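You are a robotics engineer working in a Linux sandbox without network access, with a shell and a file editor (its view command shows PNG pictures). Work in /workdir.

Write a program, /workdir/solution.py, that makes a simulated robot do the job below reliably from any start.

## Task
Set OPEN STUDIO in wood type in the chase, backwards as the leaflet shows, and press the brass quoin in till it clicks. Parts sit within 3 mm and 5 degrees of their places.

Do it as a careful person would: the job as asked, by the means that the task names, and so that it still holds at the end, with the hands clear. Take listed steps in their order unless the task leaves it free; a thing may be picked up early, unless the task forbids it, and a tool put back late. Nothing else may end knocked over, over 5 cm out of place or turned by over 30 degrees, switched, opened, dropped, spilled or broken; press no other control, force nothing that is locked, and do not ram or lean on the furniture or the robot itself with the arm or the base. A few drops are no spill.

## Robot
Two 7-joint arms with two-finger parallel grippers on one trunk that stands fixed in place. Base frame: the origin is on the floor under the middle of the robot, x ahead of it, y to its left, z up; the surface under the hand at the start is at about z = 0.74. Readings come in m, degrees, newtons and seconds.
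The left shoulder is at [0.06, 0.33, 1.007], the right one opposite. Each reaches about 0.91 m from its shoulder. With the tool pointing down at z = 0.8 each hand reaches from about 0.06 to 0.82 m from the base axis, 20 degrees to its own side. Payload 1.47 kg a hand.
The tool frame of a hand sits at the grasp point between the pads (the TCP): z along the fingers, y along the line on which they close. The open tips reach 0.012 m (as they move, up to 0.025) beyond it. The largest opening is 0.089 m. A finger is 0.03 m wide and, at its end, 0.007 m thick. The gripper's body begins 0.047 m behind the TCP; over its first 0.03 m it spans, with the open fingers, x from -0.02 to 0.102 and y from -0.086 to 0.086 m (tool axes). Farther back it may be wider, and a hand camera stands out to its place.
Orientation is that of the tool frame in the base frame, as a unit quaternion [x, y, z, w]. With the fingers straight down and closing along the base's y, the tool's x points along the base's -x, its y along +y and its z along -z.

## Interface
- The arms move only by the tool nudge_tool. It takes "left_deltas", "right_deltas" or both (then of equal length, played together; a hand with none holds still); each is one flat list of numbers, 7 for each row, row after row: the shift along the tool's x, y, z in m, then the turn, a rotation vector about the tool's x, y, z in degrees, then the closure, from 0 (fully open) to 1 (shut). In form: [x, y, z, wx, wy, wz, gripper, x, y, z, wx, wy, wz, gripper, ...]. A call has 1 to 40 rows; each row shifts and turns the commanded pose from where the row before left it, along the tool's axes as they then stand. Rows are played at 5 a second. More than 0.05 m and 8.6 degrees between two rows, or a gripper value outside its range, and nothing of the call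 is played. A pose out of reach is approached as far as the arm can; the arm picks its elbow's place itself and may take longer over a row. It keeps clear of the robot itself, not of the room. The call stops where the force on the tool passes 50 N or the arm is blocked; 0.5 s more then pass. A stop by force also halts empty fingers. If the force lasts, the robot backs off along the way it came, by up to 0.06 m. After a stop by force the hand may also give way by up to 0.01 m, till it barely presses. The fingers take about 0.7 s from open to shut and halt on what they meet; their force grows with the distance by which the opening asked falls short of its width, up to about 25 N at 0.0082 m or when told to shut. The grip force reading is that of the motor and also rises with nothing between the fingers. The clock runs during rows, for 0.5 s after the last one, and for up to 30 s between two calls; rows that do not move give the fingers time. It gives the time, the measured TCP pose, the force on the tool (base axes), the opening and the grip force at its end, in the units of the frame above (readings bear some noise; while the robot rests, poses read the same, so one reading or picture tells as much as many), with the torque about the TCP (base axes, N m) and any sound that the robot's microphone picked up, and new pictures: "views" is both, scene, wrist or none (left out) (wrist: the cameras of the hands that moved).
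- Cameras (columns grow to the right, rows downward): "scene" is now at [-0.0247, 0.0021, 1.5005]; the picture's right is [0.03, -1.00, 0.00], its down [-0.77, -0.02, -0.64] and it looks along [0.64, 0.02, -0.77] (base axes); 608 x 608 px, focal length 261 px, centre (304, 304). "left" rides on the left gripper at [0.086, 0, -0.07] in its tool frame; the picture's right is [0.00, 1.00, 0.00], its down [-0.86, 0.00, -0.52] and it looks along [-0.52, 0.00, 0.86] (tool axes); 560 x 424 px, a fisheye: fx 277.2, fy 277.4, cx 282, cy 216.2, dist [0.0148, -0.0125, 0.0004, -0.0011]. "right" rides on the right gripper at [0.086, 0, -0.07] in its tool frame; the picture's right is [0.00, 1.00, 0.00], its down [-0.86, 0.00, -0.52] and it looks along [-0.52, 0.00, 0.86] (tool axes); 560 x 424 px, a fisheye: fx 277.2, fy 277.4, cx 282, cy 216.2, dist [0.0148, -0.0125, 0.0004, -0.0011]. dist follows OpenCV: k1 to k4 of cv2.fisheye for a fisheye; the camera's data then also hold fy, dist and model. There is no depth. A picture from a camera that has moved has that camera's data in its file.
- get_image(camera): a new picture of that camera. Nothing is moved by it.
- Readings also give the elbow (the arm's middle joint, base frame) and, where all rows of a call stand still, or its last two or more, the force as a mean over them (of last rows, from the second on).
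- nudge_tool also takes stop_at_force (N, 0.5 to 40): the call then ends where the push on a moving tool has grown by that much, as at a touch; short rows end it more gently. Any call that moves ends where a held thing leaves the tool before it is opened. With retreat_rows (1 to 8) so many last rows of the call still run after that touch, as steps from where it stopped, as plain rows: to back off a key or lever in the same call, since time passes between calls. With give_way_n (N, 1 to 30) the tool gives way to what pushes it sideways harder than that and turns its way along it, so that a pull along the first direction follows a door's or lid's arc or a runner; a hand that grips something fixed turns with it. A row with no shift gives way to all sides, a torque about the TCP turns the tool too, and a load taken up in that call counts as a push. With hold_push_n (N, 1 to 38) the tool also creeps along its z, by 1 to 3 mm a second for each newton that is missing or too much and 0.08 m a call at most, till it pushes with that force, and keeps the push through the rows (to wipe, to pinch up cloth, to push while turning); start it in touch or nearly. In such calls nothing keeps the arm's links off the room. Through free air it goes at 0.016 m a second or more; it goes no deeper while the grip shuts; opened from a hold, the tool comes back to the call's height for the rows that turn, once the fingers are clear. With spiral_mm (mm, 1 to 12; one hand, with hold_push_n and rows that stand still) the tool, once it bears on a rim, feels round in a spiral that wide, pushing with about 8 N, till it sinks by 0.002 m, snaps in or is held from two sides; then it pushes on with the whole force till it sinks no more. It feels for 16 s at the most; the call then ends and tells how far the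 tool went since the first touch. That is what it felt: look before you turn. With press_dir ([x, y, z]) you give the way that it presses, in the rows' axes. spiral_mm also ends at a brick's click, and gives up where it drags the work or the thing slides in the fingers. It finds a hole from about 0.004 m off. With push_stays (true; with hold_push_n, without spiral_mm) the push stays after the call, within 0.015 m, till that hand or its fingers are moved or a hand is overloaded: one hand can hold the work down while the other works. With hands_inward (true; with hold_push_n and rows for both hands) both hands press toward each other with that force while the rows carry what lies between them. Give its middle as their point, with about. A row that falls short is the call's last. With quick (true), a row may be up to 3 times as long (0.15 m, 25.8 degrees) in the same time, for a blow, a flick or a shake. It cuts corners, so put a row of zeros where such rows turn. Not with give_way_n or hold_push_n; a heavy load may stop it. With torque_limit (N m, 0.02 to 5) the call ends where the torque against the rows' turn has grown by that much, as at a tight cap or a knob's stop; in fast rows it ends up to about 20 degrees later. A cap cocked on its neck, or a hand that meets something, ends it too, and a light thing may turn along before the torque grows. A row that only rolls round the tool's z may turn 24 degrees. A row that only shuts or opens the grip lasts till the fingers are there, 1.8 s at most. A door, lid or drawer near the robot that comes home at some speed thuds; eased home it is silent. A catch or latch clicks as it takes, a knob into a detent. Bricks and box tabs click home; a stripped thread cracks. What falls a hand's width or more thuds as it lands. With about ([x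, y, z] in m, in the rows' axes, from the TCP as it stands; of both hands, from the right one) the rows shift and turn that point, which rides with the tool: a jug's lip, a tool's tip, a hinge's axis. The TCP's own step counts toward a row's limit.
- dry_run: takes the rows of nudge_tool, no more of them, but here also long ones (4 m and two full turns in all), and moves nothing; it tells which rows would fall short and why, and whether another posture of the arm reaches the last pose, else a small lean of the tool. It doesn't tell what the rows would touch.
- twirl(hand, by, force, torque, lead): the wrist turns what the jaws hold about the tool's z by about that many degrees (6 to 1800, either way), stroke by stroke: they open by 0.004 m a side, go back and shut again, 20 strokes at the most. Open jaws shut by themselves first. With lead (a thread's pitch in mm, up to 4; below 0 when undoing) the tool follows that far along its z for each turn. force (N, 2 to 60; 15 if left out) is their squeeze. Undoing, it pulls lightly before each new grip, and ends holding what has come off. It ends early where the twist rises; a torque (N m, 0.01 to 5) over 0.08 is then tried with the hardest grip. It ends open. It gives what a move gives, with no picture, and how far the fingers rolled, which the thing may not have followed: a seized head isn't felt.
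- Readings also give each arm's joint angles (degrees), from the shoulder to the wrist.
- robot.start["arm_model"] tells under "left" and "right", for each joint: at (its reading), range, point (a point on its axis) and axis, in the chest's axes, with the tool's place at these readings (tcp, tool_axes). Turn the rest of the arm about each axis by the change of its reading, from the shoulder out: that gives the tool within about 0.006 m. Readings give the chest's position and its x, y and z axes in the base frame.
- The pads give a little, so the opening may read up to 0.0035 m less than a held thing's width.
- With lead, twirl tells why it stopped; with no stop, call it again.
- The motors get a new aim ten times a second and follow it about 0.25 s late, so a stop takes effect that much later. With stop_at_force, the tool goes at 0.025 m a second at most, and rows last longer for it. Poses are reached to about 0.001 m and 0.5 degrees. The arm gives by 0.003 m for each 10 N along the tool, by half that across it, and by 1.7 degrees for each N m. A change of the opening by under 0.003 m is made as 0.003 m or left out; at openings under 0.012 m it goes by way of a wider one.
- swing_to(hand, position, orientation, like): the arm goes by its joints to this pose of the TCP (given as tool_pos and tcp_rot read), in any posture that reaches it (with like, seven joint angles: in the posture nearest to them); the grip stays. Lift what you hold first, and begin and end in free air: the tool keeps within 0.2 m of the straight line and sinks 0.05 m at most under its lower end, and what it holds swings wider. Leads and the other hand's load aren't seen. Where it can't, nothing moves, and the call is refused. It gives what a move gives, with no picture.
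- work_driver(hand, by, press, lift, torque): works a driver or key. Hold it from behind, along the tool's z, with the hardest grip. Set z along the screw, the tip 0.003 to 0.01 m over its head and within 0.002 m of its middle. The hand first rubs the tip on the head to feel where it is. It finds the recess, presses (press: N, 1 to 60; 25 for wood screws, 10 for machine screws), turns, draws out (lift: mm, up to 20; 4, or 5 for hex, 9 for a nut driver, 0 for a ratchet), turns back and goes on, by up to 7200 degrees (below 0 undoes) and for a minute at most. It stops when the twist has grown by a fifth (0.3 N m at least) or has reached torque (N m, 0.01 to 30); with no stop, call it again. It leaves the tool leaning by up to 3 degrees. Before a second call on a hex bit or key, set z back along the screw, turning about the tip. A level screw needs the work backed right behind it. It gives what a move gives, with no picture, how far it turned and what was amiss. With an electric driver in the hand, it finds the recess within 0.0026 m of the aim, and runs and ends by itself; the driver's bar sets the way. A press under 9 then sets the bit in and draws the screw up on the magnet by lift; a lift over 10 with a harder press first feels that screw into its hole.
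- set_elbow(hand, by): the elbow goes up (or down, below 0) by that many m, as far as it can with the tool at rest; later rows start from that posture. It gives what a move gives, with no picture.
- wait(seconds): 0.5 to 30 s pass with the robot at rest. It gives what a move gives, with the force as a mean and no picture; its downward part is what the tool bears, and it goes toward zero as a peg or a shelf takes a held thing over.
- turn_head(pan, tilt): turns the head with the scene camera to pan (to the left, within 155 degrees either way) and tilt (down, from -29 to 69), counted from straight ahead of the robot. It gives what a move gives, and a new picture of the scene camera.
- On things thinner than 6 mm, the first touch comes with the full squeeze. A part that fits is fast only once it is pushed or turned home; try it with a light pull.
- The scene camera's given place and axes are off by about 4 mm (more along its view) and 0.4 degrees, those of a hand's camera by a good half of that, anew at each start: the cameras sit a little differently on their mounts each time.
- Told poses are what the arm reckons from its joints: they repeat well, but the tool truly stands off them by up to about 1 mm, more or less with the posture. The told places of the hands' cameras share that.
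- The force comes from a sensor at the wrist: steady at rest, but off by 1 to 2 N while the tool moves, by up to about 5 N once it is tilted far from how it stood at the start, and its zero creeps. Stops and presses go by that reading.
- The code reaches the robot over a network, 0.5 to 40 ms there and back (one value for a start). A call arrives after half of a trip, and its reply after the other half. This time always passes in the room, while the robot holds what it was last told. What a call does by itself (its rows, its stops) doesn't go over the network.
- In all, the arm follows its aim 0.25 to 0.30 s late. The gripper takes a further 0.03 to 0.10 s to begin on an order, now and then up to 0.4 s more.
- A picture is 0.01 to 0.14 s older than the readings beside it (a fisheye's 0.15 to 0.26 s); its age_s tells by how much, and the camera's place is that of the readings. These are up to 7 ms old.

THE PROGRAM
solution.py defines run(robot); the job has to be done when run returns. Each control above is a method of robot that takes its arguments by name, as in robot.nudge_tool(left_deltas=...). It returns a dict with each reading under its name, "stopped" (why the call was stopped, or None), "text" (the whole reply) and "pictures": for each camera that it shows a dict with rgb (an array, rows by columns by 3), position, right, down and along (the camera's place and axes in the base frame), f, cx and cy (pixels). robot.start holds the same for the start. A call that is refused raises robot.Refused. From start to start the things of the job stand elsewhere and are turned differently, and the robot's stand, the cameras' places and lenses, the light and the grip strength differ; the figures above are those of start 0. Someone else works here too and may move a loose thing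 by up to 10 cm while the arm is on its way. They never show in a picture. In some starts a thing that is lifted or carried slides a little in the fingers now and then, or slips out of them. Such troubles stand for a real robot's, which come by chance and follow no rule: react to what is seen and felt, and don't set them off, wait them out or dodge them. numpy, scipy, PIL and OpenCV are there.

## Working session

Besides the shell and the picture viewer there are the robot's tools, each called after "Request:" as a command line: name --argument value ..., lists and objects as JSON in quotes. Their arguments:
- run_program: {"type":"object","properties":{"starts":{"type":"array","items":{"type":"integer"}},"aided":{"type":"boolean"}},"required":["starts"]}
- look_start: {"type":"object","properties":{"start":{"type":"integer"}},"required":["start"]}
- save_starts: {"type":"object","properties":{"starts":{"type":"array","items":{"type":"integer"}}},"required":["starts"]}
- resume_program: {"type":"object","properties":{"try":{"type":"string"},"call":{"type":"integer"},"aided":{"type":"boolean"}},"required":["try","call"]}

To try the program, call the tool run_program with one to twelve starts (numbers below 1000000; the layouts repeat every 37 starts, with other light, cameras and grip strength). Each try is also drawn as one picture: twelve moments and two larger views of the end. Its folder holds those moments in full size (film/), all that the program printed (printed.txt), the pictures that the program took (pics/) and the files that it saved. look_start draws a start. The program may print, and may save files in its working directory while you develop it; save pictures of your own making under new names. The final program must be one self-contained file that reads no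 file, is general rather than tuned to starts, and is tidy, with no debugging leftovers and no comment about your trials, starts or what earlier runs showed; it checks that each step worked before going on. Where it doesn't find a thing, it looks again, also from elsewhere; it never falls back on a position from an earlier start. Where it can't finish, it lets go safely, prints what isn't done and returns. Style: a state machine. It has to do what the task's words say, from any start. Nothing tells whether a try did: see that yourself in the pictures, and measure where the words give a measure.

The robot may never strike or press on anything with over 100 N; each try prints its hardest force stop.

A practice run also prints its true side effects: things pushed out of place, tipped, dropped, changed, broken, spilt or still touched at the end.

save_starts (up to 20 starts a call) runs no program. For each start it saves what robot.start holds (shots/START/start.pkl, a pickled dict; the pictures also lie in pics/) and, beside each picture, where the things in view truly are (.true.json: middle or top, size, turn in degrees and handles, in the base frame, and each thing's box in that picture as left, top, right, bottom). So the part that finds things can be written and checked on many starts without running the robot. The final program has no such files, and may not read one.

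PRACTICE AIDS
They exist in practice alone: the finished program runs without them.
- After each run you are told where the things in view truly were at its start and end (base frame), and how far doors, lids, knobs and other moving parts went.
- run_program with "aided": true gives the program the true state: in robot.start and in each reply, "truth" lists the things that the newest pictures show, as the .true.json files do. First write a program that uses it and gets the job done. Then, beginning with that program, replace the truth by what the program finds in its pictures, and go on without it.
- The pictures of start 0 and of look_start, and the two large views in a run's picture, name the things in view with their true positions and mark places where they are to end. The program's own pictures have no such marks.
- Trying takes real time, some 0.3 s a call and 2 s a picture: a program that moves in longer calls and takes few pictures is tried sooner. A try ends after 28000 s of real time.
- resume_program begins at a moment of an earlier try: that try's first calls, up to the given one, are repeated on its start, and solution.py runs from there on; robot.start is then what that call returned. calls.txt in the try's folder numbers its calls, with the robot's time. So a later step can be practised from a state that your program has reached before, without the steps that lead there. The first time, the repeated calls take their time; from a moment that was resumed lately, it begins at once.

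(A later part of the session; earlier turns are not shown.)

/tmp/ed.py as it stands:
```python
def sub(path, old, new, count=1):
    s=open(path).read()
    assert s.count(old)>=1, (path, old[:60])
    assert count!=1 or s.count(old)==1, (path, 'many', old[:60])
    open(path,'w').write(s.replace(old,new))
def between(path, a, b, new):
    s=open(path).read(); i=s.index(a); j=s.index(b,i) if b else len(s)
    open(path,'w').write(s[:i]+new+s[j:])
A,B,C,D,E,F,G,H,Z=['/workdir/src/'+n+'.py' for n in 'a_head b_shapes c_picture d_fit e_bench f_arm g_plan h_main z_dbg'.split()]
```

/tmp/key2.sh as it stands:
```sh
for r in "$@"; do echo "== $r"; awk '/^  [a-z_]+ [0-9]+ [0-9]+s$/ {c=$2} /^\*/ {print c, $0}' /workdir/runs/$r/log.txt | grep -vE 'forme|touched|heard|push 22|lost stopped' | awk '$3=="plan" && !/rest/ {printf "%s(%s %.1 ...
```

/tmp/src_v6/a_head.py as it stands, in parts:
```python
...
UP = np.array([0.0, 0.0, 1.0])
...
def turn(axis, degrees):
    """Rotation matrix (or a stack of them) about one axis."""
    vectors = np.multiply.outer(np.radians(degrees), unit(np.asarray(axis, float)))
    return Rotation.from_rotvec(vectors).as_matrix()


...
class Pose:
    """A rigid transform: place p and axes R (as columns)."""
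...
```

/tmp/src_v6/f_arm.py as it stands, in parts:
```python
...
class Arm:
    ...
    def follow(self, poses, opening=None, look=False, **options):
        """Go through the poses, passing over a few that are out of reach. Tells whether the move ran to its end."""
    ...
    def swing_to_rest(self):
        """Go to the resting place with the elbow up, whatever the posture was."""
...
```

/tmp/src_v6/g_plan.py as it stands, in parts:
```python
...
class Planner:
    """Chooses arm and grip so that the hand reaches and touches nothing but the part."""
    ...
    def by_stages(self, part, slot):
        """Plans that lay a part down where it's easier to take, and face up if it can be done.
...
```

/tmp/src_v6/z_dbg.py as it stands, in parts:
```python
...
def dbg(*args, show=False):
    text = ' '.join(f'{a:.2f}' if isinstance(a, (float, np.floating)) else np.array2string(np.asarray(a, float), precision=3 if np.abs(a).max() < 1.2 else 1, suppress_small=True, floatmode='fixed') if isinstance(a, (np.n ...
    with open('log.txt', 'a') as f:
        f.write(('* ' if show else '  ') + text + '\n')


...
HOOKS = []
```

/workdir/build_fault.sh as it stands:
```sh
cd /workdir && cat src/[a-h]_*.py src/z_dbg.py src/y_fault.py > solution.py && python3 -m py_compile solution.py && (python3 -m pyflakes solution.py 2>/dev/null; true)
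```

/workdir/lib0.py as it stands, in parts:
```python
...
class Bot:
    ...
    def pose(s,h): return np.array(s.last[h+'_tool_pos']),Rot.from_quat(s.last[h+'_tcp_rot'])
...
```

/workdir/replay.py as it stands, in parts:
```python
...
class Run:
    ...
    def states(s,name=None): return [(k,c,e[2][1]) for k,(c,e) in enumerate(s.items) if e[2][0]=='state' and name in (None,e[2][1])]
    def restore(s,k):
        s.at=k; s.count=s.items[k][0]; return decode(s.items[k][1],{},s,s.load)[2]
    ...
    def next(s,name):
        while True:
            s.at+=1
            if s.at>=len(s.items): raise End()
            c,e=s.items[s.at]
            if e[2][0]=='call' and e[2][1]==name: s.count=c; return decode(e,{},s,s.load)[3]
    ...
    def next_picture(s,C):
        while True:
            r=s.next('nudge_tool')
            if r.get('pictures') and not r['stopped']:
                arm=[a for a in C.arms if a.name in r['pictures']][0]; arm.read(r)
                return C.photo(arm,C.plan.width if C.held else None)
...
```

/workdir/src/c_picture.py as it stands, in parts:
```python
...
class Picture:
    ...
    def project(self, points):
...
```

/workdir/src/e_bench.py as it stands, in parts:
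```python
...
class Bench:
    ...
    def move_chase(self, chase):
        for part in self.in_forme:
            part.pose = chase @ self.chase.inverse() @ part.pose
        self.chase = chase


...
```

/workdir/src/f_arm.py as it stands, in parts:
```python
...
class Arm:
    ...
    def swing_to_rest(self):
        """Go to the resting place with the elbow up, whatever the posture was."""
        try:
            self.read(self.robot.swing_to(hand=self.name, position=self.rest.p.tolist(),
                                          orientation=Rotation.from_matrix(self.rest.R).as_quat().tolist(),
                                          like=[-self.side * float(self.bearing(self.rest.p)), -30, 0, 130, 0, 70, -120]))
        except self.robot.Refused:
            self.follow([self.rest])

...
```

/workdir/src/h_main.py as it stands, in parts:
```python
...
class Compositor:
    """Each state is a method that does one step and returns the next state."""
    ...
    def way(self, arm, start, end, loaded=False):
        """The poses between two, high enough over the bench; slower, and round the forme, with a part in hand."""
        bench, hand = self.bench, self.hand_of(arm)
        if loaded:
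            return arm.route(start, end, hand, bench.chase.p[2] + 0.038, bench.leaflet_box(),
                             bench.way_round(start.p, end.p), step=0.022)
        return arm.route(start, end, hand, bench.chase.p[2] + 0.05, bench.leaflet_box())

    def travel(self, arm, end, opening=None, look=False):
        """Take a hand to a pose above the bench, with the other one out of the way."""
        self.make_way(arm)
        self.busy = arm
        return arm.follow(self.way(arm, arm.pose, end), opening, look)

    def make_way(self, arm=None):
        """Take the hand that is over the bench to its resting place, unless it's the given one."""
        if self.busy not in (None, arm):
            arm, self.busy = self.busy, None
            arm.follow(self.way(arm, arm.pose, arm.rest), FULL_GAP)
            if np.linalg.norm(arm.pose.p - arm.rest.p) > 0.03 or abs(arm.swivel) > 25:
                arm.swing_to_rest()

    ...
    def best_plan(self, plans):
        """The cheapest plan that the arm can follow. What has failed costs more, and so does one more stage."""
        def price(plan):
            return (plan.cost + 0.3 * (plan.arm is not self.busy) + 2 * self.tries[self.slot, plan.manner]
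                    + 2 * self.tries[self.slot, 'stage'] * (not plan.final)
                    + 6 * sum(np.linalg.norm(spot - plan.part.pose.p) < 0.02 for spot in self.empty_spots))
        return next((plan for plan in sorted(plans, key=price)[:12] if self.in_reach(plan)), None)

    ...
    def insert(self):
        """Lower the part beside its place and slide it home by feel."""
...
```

```bash
cd /workdir; cat runs/01[2-8]*/log.txt | awk '$1=="gap"{print int($2*2+(($2>0)?0.5:-0.5))/2}' | sort -n | uniq -c | paste -sd' '; cat > /tmp/e4.py <<'EOF'
import sys; sys.path.insert(0,'/tmp')
from ed import *
sub(H,'''        self.make_way(arm)
        self.busy = arm
        return arm.follow(self.way(arm, arm.pose, end), opening, look)
''','''        self.make_way(arm)
        self.busy = arm
        done = arm.follow(self.way(arm, arm.pose, end), opening, look)
        if not done and not arm.reply['stopped']:
            arm.swing_to_rest()
            done = arm.follow(self.way(arm, arm.pose, end), opening, look)
        return done
''')
sub(F,'''        """Go to the resting place with the elbow up, whatever the posture was."""
        try:
''','''        """Go to the resting place with the elbow up, whatever the posture was. A swing may dip, so it starts high."""
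        if self.pose.p[2] < self.rest.p[2] - 0.12:
            self.follow([Pose((*self.pose.p[:2], self.rest.p[2] - 0.11), self.pose.R)])
        try:
''')
EOF
python3 /tmp/e4.py; cp src/y_fault.py /tmp/y_fault_drop.py; cat > src/y_fault.py <<'EOF'


FAULT = dict(rng=None, done=set())
_postures, _direct, _plan_pick = Planner.postures, Planner.direct, Compositor.plan_pick


def plan_pick(self):
    rng, bench = FAULT['rng'], self.bench
    if 'side' not in FAULT['done']:
        FAULT['done'].add('side')
        part = next(part for part in bench.loose if part.kind == 'quoin')
        Planner.postures = staticmethod(lambda part, closing: [(turn(np.eye(3)[0], s * 90), 0) for s in (-1, 1)] if closing == 0 else [])
        self.plan = self.best_plan(self.planner.by_stages(part, bench.slots[-1]))
        Planner.postures = staticmethod(_postures)
        if self.plan:
            dbg('INJECT quoin on side', show=True)
            FAULT['forget'] = 1
            return self.approach
    if FAULT.pop('forget', 0):
        self.surveys = 3
        return self.survey
    return _plan_pick(self)


Compositor.plan_pick = plan_pick


def chase_hook(self, name):
    if FAULT['rng'] is None:
        FAULT['rng'] = np.random.default_rng(int(abs(self.robot.start['left_tool_pos'][0]) * 1e4) + 5)
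        FAULT['at'] = set(FAULT['rng'].choice(15, 3, replace=False))
    rng = FAULT['rng']
    if name == 'carry' and self.bench.slots.index(self.slot) in FAULT['at']:
        FAULT['at'].remove(self.bench.slots.index(self.slot))
        by = turn(UP, rng.uniform(0, 360)) @ (rng.uniform(0.01, 0.09), 0, 0)
        self.bench.move_chase(Pose(self.bench.chase.p + by, turn(UP, rng.uniform(-8, 8)) @ self.bench.chase.R))
        dbg('INJECT chase belief', by * 1000, self.bench.chase.yaw, show=True)


HOOKS.append(chase_hook)
EOF
sh build_fault.sh
```

```text
      8 -42       1 -18       1 -14       2 -0.5     775 0      21 0.5
```

Request:
run_program --starts '[41,47,53]'

```text
start 41: the program ran to its end; ended at 1529 s after 536 calls; force stops 0; side effects: none; picture: runs/019_start41/film.png
truly, at the start (base frame, m): wooden spacer middle [0.516, 0.156, 0.761], turned -29.0 degrees; letter o type middle [0.461, -0.26, 0.752], turned -117.0 degrees; letter p type middle [0.769, -0.25, 0.764], turned 45.0 degrees; letter e type middle [0.675, -0.546, 0.764], turned -139.0 degrees; letter n type middle [0.759, -0.004, 0.764], turned -84.0 degrees; wooden spacer middle [0.64, -0.316, 0.761], turned -123.0 degrees; furniture stick middle [0.704, 0.166, 0.761], turned 72.0 degrees; letter s type middle [0.458, 0.039, 0.752], turned 37.0 degrees; letter t type middle [0.47, -0.342, 0.752], turned 12.0 degrees; letter u type middle [0.535, -0.551, 0.764], turned 143.0 degrees; letter d type middle [0.724, -0.125, 0.764], turned -50.0 degrees; letter i type middle [0.562, -0.495, 0.764], turned -102.0 degrees; letter o type middle [0.579, 0.157, 0.764], turned 167.0 degrees; furniture stick middle [0.697, -0.371, 0.761], turned -83.0 degrees;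 spring quoin middle [0.732, -0.066, 0.763], turned 28.0 degrees; iron chase middle [0.59, -0.17, 0.759], turned -90.0 degrees
truly, at the end (base frame, m): wooden spacer middle [0.636, -0.102, 0.765], turned -90.0 degrees; letter o type middle [0.636, -0.213, 0.768], turned 90.0 degrees; letter p type middle [0.636, -0.184, 0.768], turned -90.0 degrees; letter e type middle [0.636, -0.157, 0.768], turned -90.0 degrees; letter n type middle [0.636, -0.129, 0.768], turned 90.0 degrees; wooden spacer middle [0.636, -0.239, 0.765], turned 90.0 degrees; furniture stick middle [0.552, -0.17, 0.765], turned 90.0 degrees; letter s type middle [0.58, -0.236, 0.768], turned 90.0 degrees; letter t type middle [0.58, -0.21, 0.768], turned -90.0 degrees; letter u type middle [0.58, -0.182, 0.768], turned -90.0 degrees; letter d type middle [0.58, -0.152, 0.768], turned -90.0 degrees; letter i type middle [0.58, -0.13, 0.768], turned 90.0 degrees; letter o type middle [0.58, -0.107, 0.768], turned 90.0 degrees; furniture stick middle [0.608, -0.17, 0.765], turned 90.0 degrees; spring quoin middle [0.534, -0.17, 0.767], turned 90.0 degrees; watercolour block middle [0.53, -0.7, 0.748], turned -105.0 degrees
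The forme is set and the quoin has clicked.

start 47: the program ran to its end; ended at 2404 s after 685 calls; force stops 0; side effects: none; picture: runs/019_start47/film.png
truly, at the start (base frame, m): wooden spacer middle [0.473, 0.345, 0.761], turned -101.0 degrees; letter o type middle [0.389, -0.176, 0.752], turned -36.0 degrees; letter p type middle [0.48, 0.163, 0.764], turned -30.0 degrees; letter e type middle [0.702, -0.104, 0.764], turned -55.0 degrees; letter n type middle [0.421, 0.133, 0.752], turned 175.0 degrees; wooden spacer middle [0.415, -0.044, 0.749], turned 71.0 degrees; furniture stick middle [0.616, 0.233, 0.761], turned 30.0 degrees; letter s type middle [0.427, 0.298, 0.752], turned 128.0 degrees; letter t type middle [0.691, 0.003, 0.764], turned -86.0 degrees; letter u type middle [0.658, -0.288, 0.764], turned -21.0 degrees; letter d type middle [0.413, 0.009, 0.752], turned -12.0 degrees; letter i type middle [0.492, -0.175, 0.764], turned -47.0 degrees; letter o type middle [0.717, 0.062, 0.764], turned -93.0 degrees; furniture stick middle [0.553, -0.377, 0.761], turned -17.0 degrees; spring quoin middle [0.397, -0.108, 0.751], turned 2.0 degrees; iron chase middle [0.54, -0.02, 0.759], turned -90.0 degrees
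truly, at the end (base frame, m): wooden spacer middle [0.588, -0.09, 0.765], turned 90.0 degrees; letter o type middle [0.588, -0.064, 0.768], turned -90.0 degrees; letter p type middle [0.588, -0.034, 0.768], turned -90.0 degrees; letter e type middle [0.588, -0.008, 0.768], turned -90.0 degrees; letter n type middle [0.588, 0.021, 0.768], turned 90.0 degrees; wooden spacer middle [0.588, 0.047, 0.765], turned -90.0 degrees; furniture stick middle [0.56, -0.021, 0.765], turned -90.0 degrees; letter s type middle [0.532, -0.087, 0.768], turned -90.0 degrees; letter t type middle [0.532, -0.06, 0.768], turned -90.0 degrees; letter u type middle [0.532, -0.032, 0.768], turned -90.0 degrees; letter d type middle [0.532, -0.003, 0.768], turned -90.0 degrees; letter i type middle [0.532, 0.019, 0.768], turned 90.0 degrees; letter o type middle [0.532, 0.042, 0.768], turned 90.0 degrees; furniture stick middle [0.504, -0.021, 0.765], turned 90.0 degrees; spring quoin middle [0.485, -0.02, 0.768], turned 90.0 degrees; watercolour block middle [0.48, -0.55, 0.748], turned -105.0 degrees
Not done: the quoin did not click.

start 53: the program ran to its end; ended at 2190 s after 621 calls; force stops 0; side effects: none; picture: runs/019_start53/film.png
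truly, at the start (base frame, m): wooden spacer middle [0.596, 0.353, 0.761], turned -97.0 degrees; letter o type middle [0.605, -0.405, 0.764], turned 65.0 degrees; letter p type middle [0.447, 0.282, 0.752], turned 86.0 degrees; letter e type middle [0.746, -0.311, 0.764], turned -173.0 degrees; letter n type middle [0.452, 0.227, 0.752], turned -31.0 degrees; wooden spacer middle [0.439, -0.059, 0.749], turned 70.0 degrees; furniture stick middle [0.69, 0.3, 0.761], turned 113.0 degrees; letter s type middle [0.744, 0.158, 0.764], turned -171.0 degrees; letter t type middle [0.765, -0.002, 0.764], turned 168.0 degrees; letter u type middle [0.439, -0.278, 0.752], turned -177.0 degrees; letter d type middle [0.567, 0.265, 0.764], turned 80.0 degrees; letter i type middle [0.753, -0.159, 0.764], turned 174.0 degrees; letter o type middle [0.714, 0.081, 0.764], turned -81.0 degrees; furniture stick middle [0.647, -0.215, 0.761], turned 48.0 degrees; spring quoin middle [0.624, 0.152, 0.763], turned -153.0 degrees; iron chase middle [0.59, -0.02, 0.759], turned -90.0 degrees
truly, at the end (base frame, m): wooden spacer middle [0.637, 0.048, 0.765], turned 90.0 degrees; letter o type middle [0.637, -0.063, 0.768], turned 90.0 degrees; letter p type middle [0.637, -0.034, 0.768], turned -90.0 degrees; letter e type middle [0.637, -0.007, 0.768], turned -90.0 degrees; letter n type middle [0.637, 0.021, 0.768], turned 90.0 degrees; wooden spacer middle [0.637, -0.089, 0.765], turned -90.0 degrees; furniture stick middle [0.609, -0.02, 0.765], turned -90.0 degrees; letter s type middle [0.581, -0.086, 0.768], turned -90.0 degrees; letter t type middle [0.581, -0.06, 0.768], turned -90.0 degrees; letter u type middle [0.581, -0.032, 0.768], turned -90.0 degrees; letter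 d type middle [0.581, -0.002, 0.768], turned -90.0 degrees; letter i type middle [0.581, 0.02, 0.768], turned -90.0 degrees; letter o type middle [0.581, 0.042, 0.768], turned -90.0 degrees; furniture stick middle [0.553, -0.021, 0.765], turned -90.0 degrees; spring quoin middle [0.426, -0.021, 0.75], turned 91.0 degrees; watercolour block middle [0.53, -0.55, 0.748], turned -105.0 degrees
Not done: the quoin could not be set.
```

```bash
cd /workdir; sh /tmp/key2.sh 019_start41 019_start47 019_start53 | grep -v 'lost None 0.00' | sed -E 's/([A-Za-z]+\([lr] [0-9.]+\) )+//' | sed -E 's/around 4 .* ([^ ]+ [^ ]+)$/around .. \1/; s/found .* ([^ ]+ [^ ]+)$/found .. \1/' | cut -c1-130 | paste -sd'|' | sed 's/|==/\n==/g' | sed 's/ \* / /g'; for r in 41 47 53; do echo; grep -B1 -A3 'seen quoin' runs/019_start$r/log.txt | grep -E 'seen|gap' | paste -sd'|' | cut -c1-900; done
```

```text
== 019_start41|3 chase [ 0.590 -0.170  0.756] found .. stick quoin|18 missed 0.00|23 not there|24 around .. quoin spacer|97 plan N right 8.01 [ 0.759 -0.005  0.763] tool [-173.9  -22.5    0.0] tip [  0.0 -14.0  -1.5] rest|147 INJECT chase belief [-76.6  21.3   0.0] -83.87|147 in hand [-0.201  0.146 -0.102] [-0.1  2.2 -0.3] 0.86 0.95 chase False [0.000 0.000] -83.87|152 chase [ 0.590 -0.169  0.756] found .. stick quoin|203 INJECT chase belief [ -5.3 -23.2   0.0] -84.61|205 lower False [-0.0 -0.3  9.1]|205 blocked|208 lower False [0.2 0.1 8.9]|208 blocked|211 lower False [-0.5  0.4  9.3]|211 blocked|223 lower False [-0.5 -0.1  9.7]|223 blocked|236 lower False [-0.3 -0.4  9.8]|236 blocked|248 lower False [-0.6  0.1  7.9]|248 blocked|260 lower False [0.1 1.2 9.3]|260 blocked|272 lower False [-0.6  0.1  8.7]|272 blocked|284 lower False [0.6 0.8 8.1]|284 blocked|296 lower False [-0.6 -0.5  8.6]|296 blocked|308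 lower False [-1.0 -0.2  8.2]|308 blocked|326 chase [ 0.590 -0.170  0.755] found .. stick quoin|405 INJECT chase belief [-11.4  21.9   0.0] -89.75|405 in hand [0.109 0.010 0.085] [-0.032  0.180 -0.134] 0.60 0.59 chase False [0.000 0.000] -89.75|410 chase [ 0.590 -0.171  0.755] found .. stick quoin|
== 019_start47|3 chase [ 0.540 -0.020  0.755] found .. stick quoin|16 INJECT quoin on side|25 SHORT 3 8|25 SHORT 1 6|25 SHORT 1 6|25 SHORT 1 6|25 SHORT 1 6|25 SHORT 1 6|25 SHORT 1 6|25 SHORT 1 6|25 SHORT 1 1|25 chase [ 0.540 -0.020  0.756] found .. stick quoin/90|53 INJECT chase belief [-85.4 -18.9   0.0] -89.00|53 in hand [ 0.442  0.013 -0.026] [-0.030  0.507 -0.042] 0.95 0.74 chase False [0.000 0.000] -89.00|58 chase [ 0.539 -0.018  0.756] found .. spacer quoin/90|151 INJECT chase belief [ 8.7 26.1  0.0] -83.68|151 in hand [-0.709 -0.012  0.103] [ 0.025 -0.331 -0.031] 0.55 0.57 chase False [0.000 0.000] -83.68|156 chase [ 0.541 -0.020  0.755] found .. stick quoin/90|176 lower False [-0.469  0.309  0.468]|277 INJECT chase belief [  1.6 -25.3   0.0] -95.17|277 in hand [0.8 0.0 1.4] [ 0.153 -0.348  0.032] 0.50 0.65 chase False [0.000 0.000] -95.17|282 chase [ 0.540 -0.020  0.756] found .. stick quoin/90|402 plan quoin right 9.78 [ 0.545 -0.261  0.762] tool [100.2  15.0   0.0] tip [0.0 2.0 2.5] rest|411 SHORT 1 15|411 SHORT 3 17|411 SHORT 1 16|411 SHORT 1 15|411 SHORT 1 16|411 SHORT 1 15|411 SHORT 1 16|411 SHORT 1 15|411 SHORT 1 3|411 SHORT 1 2|411 SHORT 1 2|411 SHORT 1 2|411 SHORT 1 1|411 around 4 quoin|441 push 32 [-10.5  -9.5  31.7] 0|448 around 4 quoin|452 plan quoin right 11.52 [ 0.485 -0.019  0.767] tool [-179.5    7.5   -0.0] tip [ 0.0 10.0  2.5] rest|473 push 32 [-9.1 -9.5 31.2] 0|480 around 4 quoin|484 plan quoin right 11.44 [ 0.485 -0.019  0.767] tool [ 0.572 -0.000  0.000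] tip [0.0 8.0 2.5] rest|485 not there|486 around 4 quoin|490 plan quoin right 11.34 [ 0.485 -0.019  0.767] tool [ 0.274 -0.000  0.000] tip [0.0 8.0 2.5] rest|513 push 32 [-12.7   7.0  31.7] 0|520 around 4 quoin|524 plan quoin left 11.52 [ 0.486 -0.020  0.767] tool [ 0.350  0.000 -0.000] tip [0.0 8.0 2.5] rest|547 push 32 [-7.5 10.2 30.3] 0|554 around 4 quoin/79|558 plan quoin left 29.23 [ 0.484 -0.014  0.767] tool [179.2 -56.2  -1.8] tip [  0.0 -12.0  -6.5] rest|559 not there|560 SHORT 9 15|560 SHORT 5 9|560 SHORT 1 10|560 SHORT 1 9|560 SHORT 3 10|560 SHORT 1 9|560 SHORT 1 8|560 SHORT 1 9|560 SHORT 1 3|560 SHORT 1 2|560 SHORT 1 2|560 SHORT 1 2|560 SHORT 1 1|560 around 4 quoin|578 plan quoin left 11.36 [ 0.485 -0.020  0.767] tool [0.093 0.000 0.000] tip [0.0 8.0 2.5] rest|601 push 32 [-12.3   6.0  33.1] 0|608 around 4 quoin/90|612 plan quoin left 11.88 [ 0.486 -0.014  0.766] tool [-180.0  -60.0   -0.0] tip [  0.0 -10.0  -6.5] rest|614 not there|615 around 4 quoin/82|619 plan quoin right 29.82 [ 0.484 -0.020  0.771] tool [-0.6  6.6  4.8] tip [ 0.0 -2.0  7.0] rest|622 not there|623 around 4 quoin/77|627 plan quoin right 29.70 [ 0.485 -0.020  0.768] tool [176.3 -54.5  -4.2] tip [  0.0 -12.0  -8.0] rest|628 not there|629 SHORT 10 15|629 SHORT 1 7|629 SHORT 1 6|629 SHORT 1 7|629 SHORT 1 6|629 SHORT 1 7|629 SHORT 1 6|629 SHORT 4 7|629 SHORT 1 3|629 SHORT 1 2|629 SHORT 1 2|629 SHORT 1 2|629 SHORT 1 1|629 around 4 quoin/79|647 plan quoin right 29.27 [ 0.485 -0.020  0.768] tool [177.9 -56.8  -3.1] tip [  0.0 -12.0  -6.5] rest|658 plan quoin right 9.79 [0.369 0.069 0.750] tool [-0.8 15.0  0.0] tip [ 0.0 -2.0  2.5] rest|667 around 4 quoin|
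== 019_start53|3 chase [ 0.590 -0.019  0.756] found .. stick quoin|16 INJECT quoin on side|26 chase [ 0.590 -0.019  0.756] found .. stick quoin/90|41 missed 0.00|46 not there|47 around .. quoin/90 spacer|73 INJECT chase belief [-54.7 -47.7   0.0] -95.98|73 in hand [-0.039  0.022  0.035] [ 0.205 -1.031  0.255] 0.55 0.68 chase False [0.000 0.000] -95.98|78 chase [ 0.589 -0.019  0.756] found .. stick quoin/90|159 lower False [-0.088  0.124  1.098]|224 INJECT chase belief [20.9 -8.7  0.0] -94.44|224 in hand [ 0.039 -0.066  0.001] [ 0.082  0.747 -0.150] 0.70 0.70 chase False [0.000 0.000] -94.44|229 chase [ 0.591 -0.019  0.756] found .. stick quoin/90|399 plan quoin left 9.81 [0.565 0.162 0.762] tool [-160.0   15.0   -0.0] tip [ 0.|403 plan quoin left 9.89 [0.565 0.162 0.762] tool [19.8 15.0  0.0] tip [ 0.0 -2.0  2.5] rest|412 plan quoin left 9.78 [0.597 0.194 0.762] tool [60.0 15.0  0.0] tip [ 0.0 -2.0  2.5] rest|419 INJECT chase belief [ -7.4 -21.8   0.0] -90.86|431 chase [ 0.590 -0.019  0.756] found |444 push 32 [-11.0  -7.0  31.7] 0|451 around 4 quoin/77|455 plan quoin right 16.45 [ 0.533 -0.033  0.768] tool [-0.0  1.7 -5.3] tip [ 0.0 -2.0  7.0] rest|456 not there|457 around 4 quoin/78|461 plan quoin right 30.72 [ 0.533 -0.032  0.768] tool [ 0.5  2.5 -4.9] tip [ 0.0 -2.0  5.5] rest|465 plan quoin right 20.18 [ 0.535 -0.034  0.766] tool [-180.0   -0.0    0.0] tip [ 0.0  2.0 -6.5] rest|467 plan quoin right 11.59 [ 0.533 -0.032  0.767] tool [177.6   0.0   0.0] tip [0.0 8.0 2.5] rest|489 push 32 [-12.2  -6.4  32.5] 0|496 around 4 quoin|500 plan quoin right 11.42 [ 0.535 -0.018  0.767] tool [180.0  -0.0   0.0] tip [0.0 8.0 2.5] rest|502 plan quoin right 12.01 [ 0.536 -0.018  0.766] tool [180.0 -60.0  -0.0] tip [  0.0 -10.0  -6.5] rest|504 plan quoin left 11.52 [ 0.536 -0.019  0.767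] tool [179.9   7.5  -0.0] tip [ 0.0 10.0  2.5] rest|523 around 4 quoin|540 around 4 |544 push 32 [-9.8  8.4 31.8] 0|551 around 4 quoin|555 plan quoin left 11.53 [ 0.535 -0.020  0.767] tool [ 0.411  0.000 -0.000] tip [0.0 8.0 2.5] rest|571 in hand [-0.539 -0.083 -0.019] [-0.099 -0.101  0.295] 0.84 0.43 chase True [ 0.589 -0.847] -90.17|579 push 32 [-10.5   9.5  32.1] 0|586 around 4 |590 chase [ 0.591 -0.020  0.756] found |607 around 4 quoin/81|611 plan quoin right 31.21 [ 0.535 -0.021  0.769] tool [-172.6  -50.3    8.3] tip [  0.0 -14.0  -8.0] rest

  seen quoin [ 0.263  0.503 -0.001] 0.22 0.00 0.74 0.90|  gap 0.00 [0.100 0.100 0.000]

  seen quoin [ 0.9  2.0 -0.0] 0.37 0.00 0.67 0.82|  gap -0.10 [-0.200  0.200 -0.300]|  seen quoin [-0.556 -0.002 -0.101] 0.00 90.00 0.67 0.63|  gap -0.10 [-0.200 -0.500 -0.100]|  seen quoin [0.482 0.272 0.001] 0.08 0.00 0.81 0.63|  gap 0.00 [-0.400 -0.600  0.300]|  seen quoin [ 0.076 -0.127  0.001] -0.45 0.00 0.67 0.59|  gap -0.10 [-0.100 -1.000  0.100]|  seen quoin [-0.493 -0.183  0.000] -0.26 0.00 0.95 0.66|  gap 0.00 [-0.500 -0.800  0.300]|  seen quoin [-0.267 -0.175  0.001] -0.79 0.00 0.37 0.57|  gap -0.10 [-0.100 -0.600  0.300]|  seen quoin [-0.322  0.308  0.000] -0.31 0.00 0.93 0.63|  gap 0.00 [-0.100 -0.600 -0.200]|  seen quoin [ 0.021 -0.194 -0.002] -0.83 0.00 0.39 0.52|  gap -0.10 [-0.300  0.000 -0.600]|  seen quoin [-0.641  0.380  0.000] -0.23 0.00 0.91 0.61|  gap 0.00 [ 0.000 -0.300 -0.100]|  seen quoin [-0.138 -0.338 -0.001] -0.21 0.00 0.39 0.53|  gap -0.10 [-0.7  1.9 -0.6]| 

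  seen quoin [0.545 0.128 0.000] 0.07 0.00 0.72 0.78|  gap 0.00 [-0.300  0.100 -0.400]|  seen quoin [ 0.111  0.000 -0.166] -180.00 90.00 0.80 0.65|  seen quoin [ 0.288 -0.000  0.066] 0.00 90.00 0.88 0.64|  gap 0.00 [ 0.000 -0.200 -0.300]|  seen quoin [-0.3  1.0 -1.7] -0.00 0.00 0.65 0.56|  seen quoin [-0.348 -0.010 -0.001] -0.16 0.00 0.90 0.56|  gap -0.10 [-0.700  0.400 -0.500]|  seen quoin [-0.1 -1.5 -1.2] 0.66 5.73 0.52 0.60|  seen quoin [-1.2 -0.5 -3.8] 0.10 90.00 0.87 0.64|  seen quoin [ 1.8  1.0 -1.5] -0.00 0.00 0.78 0.48|  seen quoin [-0.091 -0.009 -0.000] -0.42 0.00 0.69 0.52|  gap 1.20 [-0.100  0.500 -0.600]|  seen quoin [-0.032 -0.145  0.000] -0.40 0.00 0.97 0.64|  gap -0.10 [ 0.000  0.900 -0.100]|  seen quoin [ 0.066 -0.392 -0.998] 0.01 90.00 0.76 0.85|  seen quoin [-0.236 -0.999  0.032] -0.00 0.00 0.61 0.57|  seen quoin [-0.608  0.361  0.000] -0.22 0.00 0.79 0.57|  gap 0.00 [ 
```

```bash
cd /workdir; cat > /tmp/crop.py <<'EOF'
import sys; sys.path.insert(0,'/workdir')
from replay import *
# crop.py kind RUN:call ... : close crops of the part that approach looked at
kind=sys.argv[1]; ims=[]
for a in sys.argv[2:]:
    n=a.split(':')[0]; R=Run(n); want=a.split(':')[1] if ':' in a else None
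    for k,c,nm in R.states('approach'):
        if want and str(c) not in want.split(','): continue
        C=R.restore(k)
        if C.plan.part.kind!=kind: continue
        pic=R.next_picture(C); u,v=pic.project(C.plan.part.pose.p).astype(int)
        im=cv2.resize(np.pad(pic.rgb,((80,80),(80,80),(0,0)))[v+10:v+150,u+10:u+150],None,fx=2.6,fy=2.6,interpolation=cv2.INTER_CUBIC)[:,:,::-1].copy()
        cv2.putText(im,f'{n[9:]} {c} t{C.plan.part.pose.tilt:.0f}',(5,20),0,.7,(255,255,255),2); ims.append(im)
ims=ims[:15]
while len(ims)%5: ims.append(ims[0]*0)
cv2.imwrite('/tmp/o.png',np.vstack([np.hstack(ims[i:i+5]) for i in range(0,len(ims),5)]))
EOF
python3 - <<'EOF'
import sys; sys.path.insert(0,'/workdir')
from replay import *
for n in ('019_start47','019_start53'):
    R=Run(n); print([c for k,c,nm in R.states('approach') if c>395 or c<20])
EOF
python3 /tmp/crop.py quoin 019_start41 019_start47:16,402,430,452,463 019_start53:16,399,403,412,467,478,500,502
```

```text
[17, 403, 430, 453, 462, 485, 491, 502, 526, 535, 559, 579, 590, 614, 622, 628, 648, 657, 659, 672]
[18, 402, 404, 413, 415, 456, 462, 464, 466, 468, 477, 501, 503, 507, 516, 528, 556, 567, 612]
```

View /tmp/o.png

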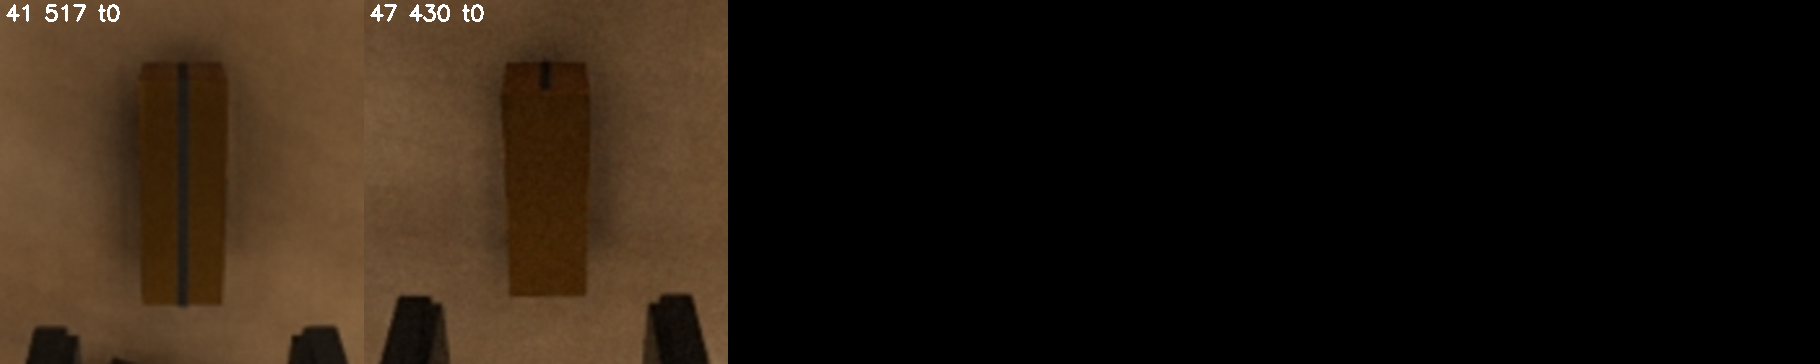

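```bash
cd /workdir; python3 /tmp/crop.py quoin 019_start47:17,403,453,462,648,657,659,672 019_start53:18,402,404,413,415,503
```

```text
(no output)
```

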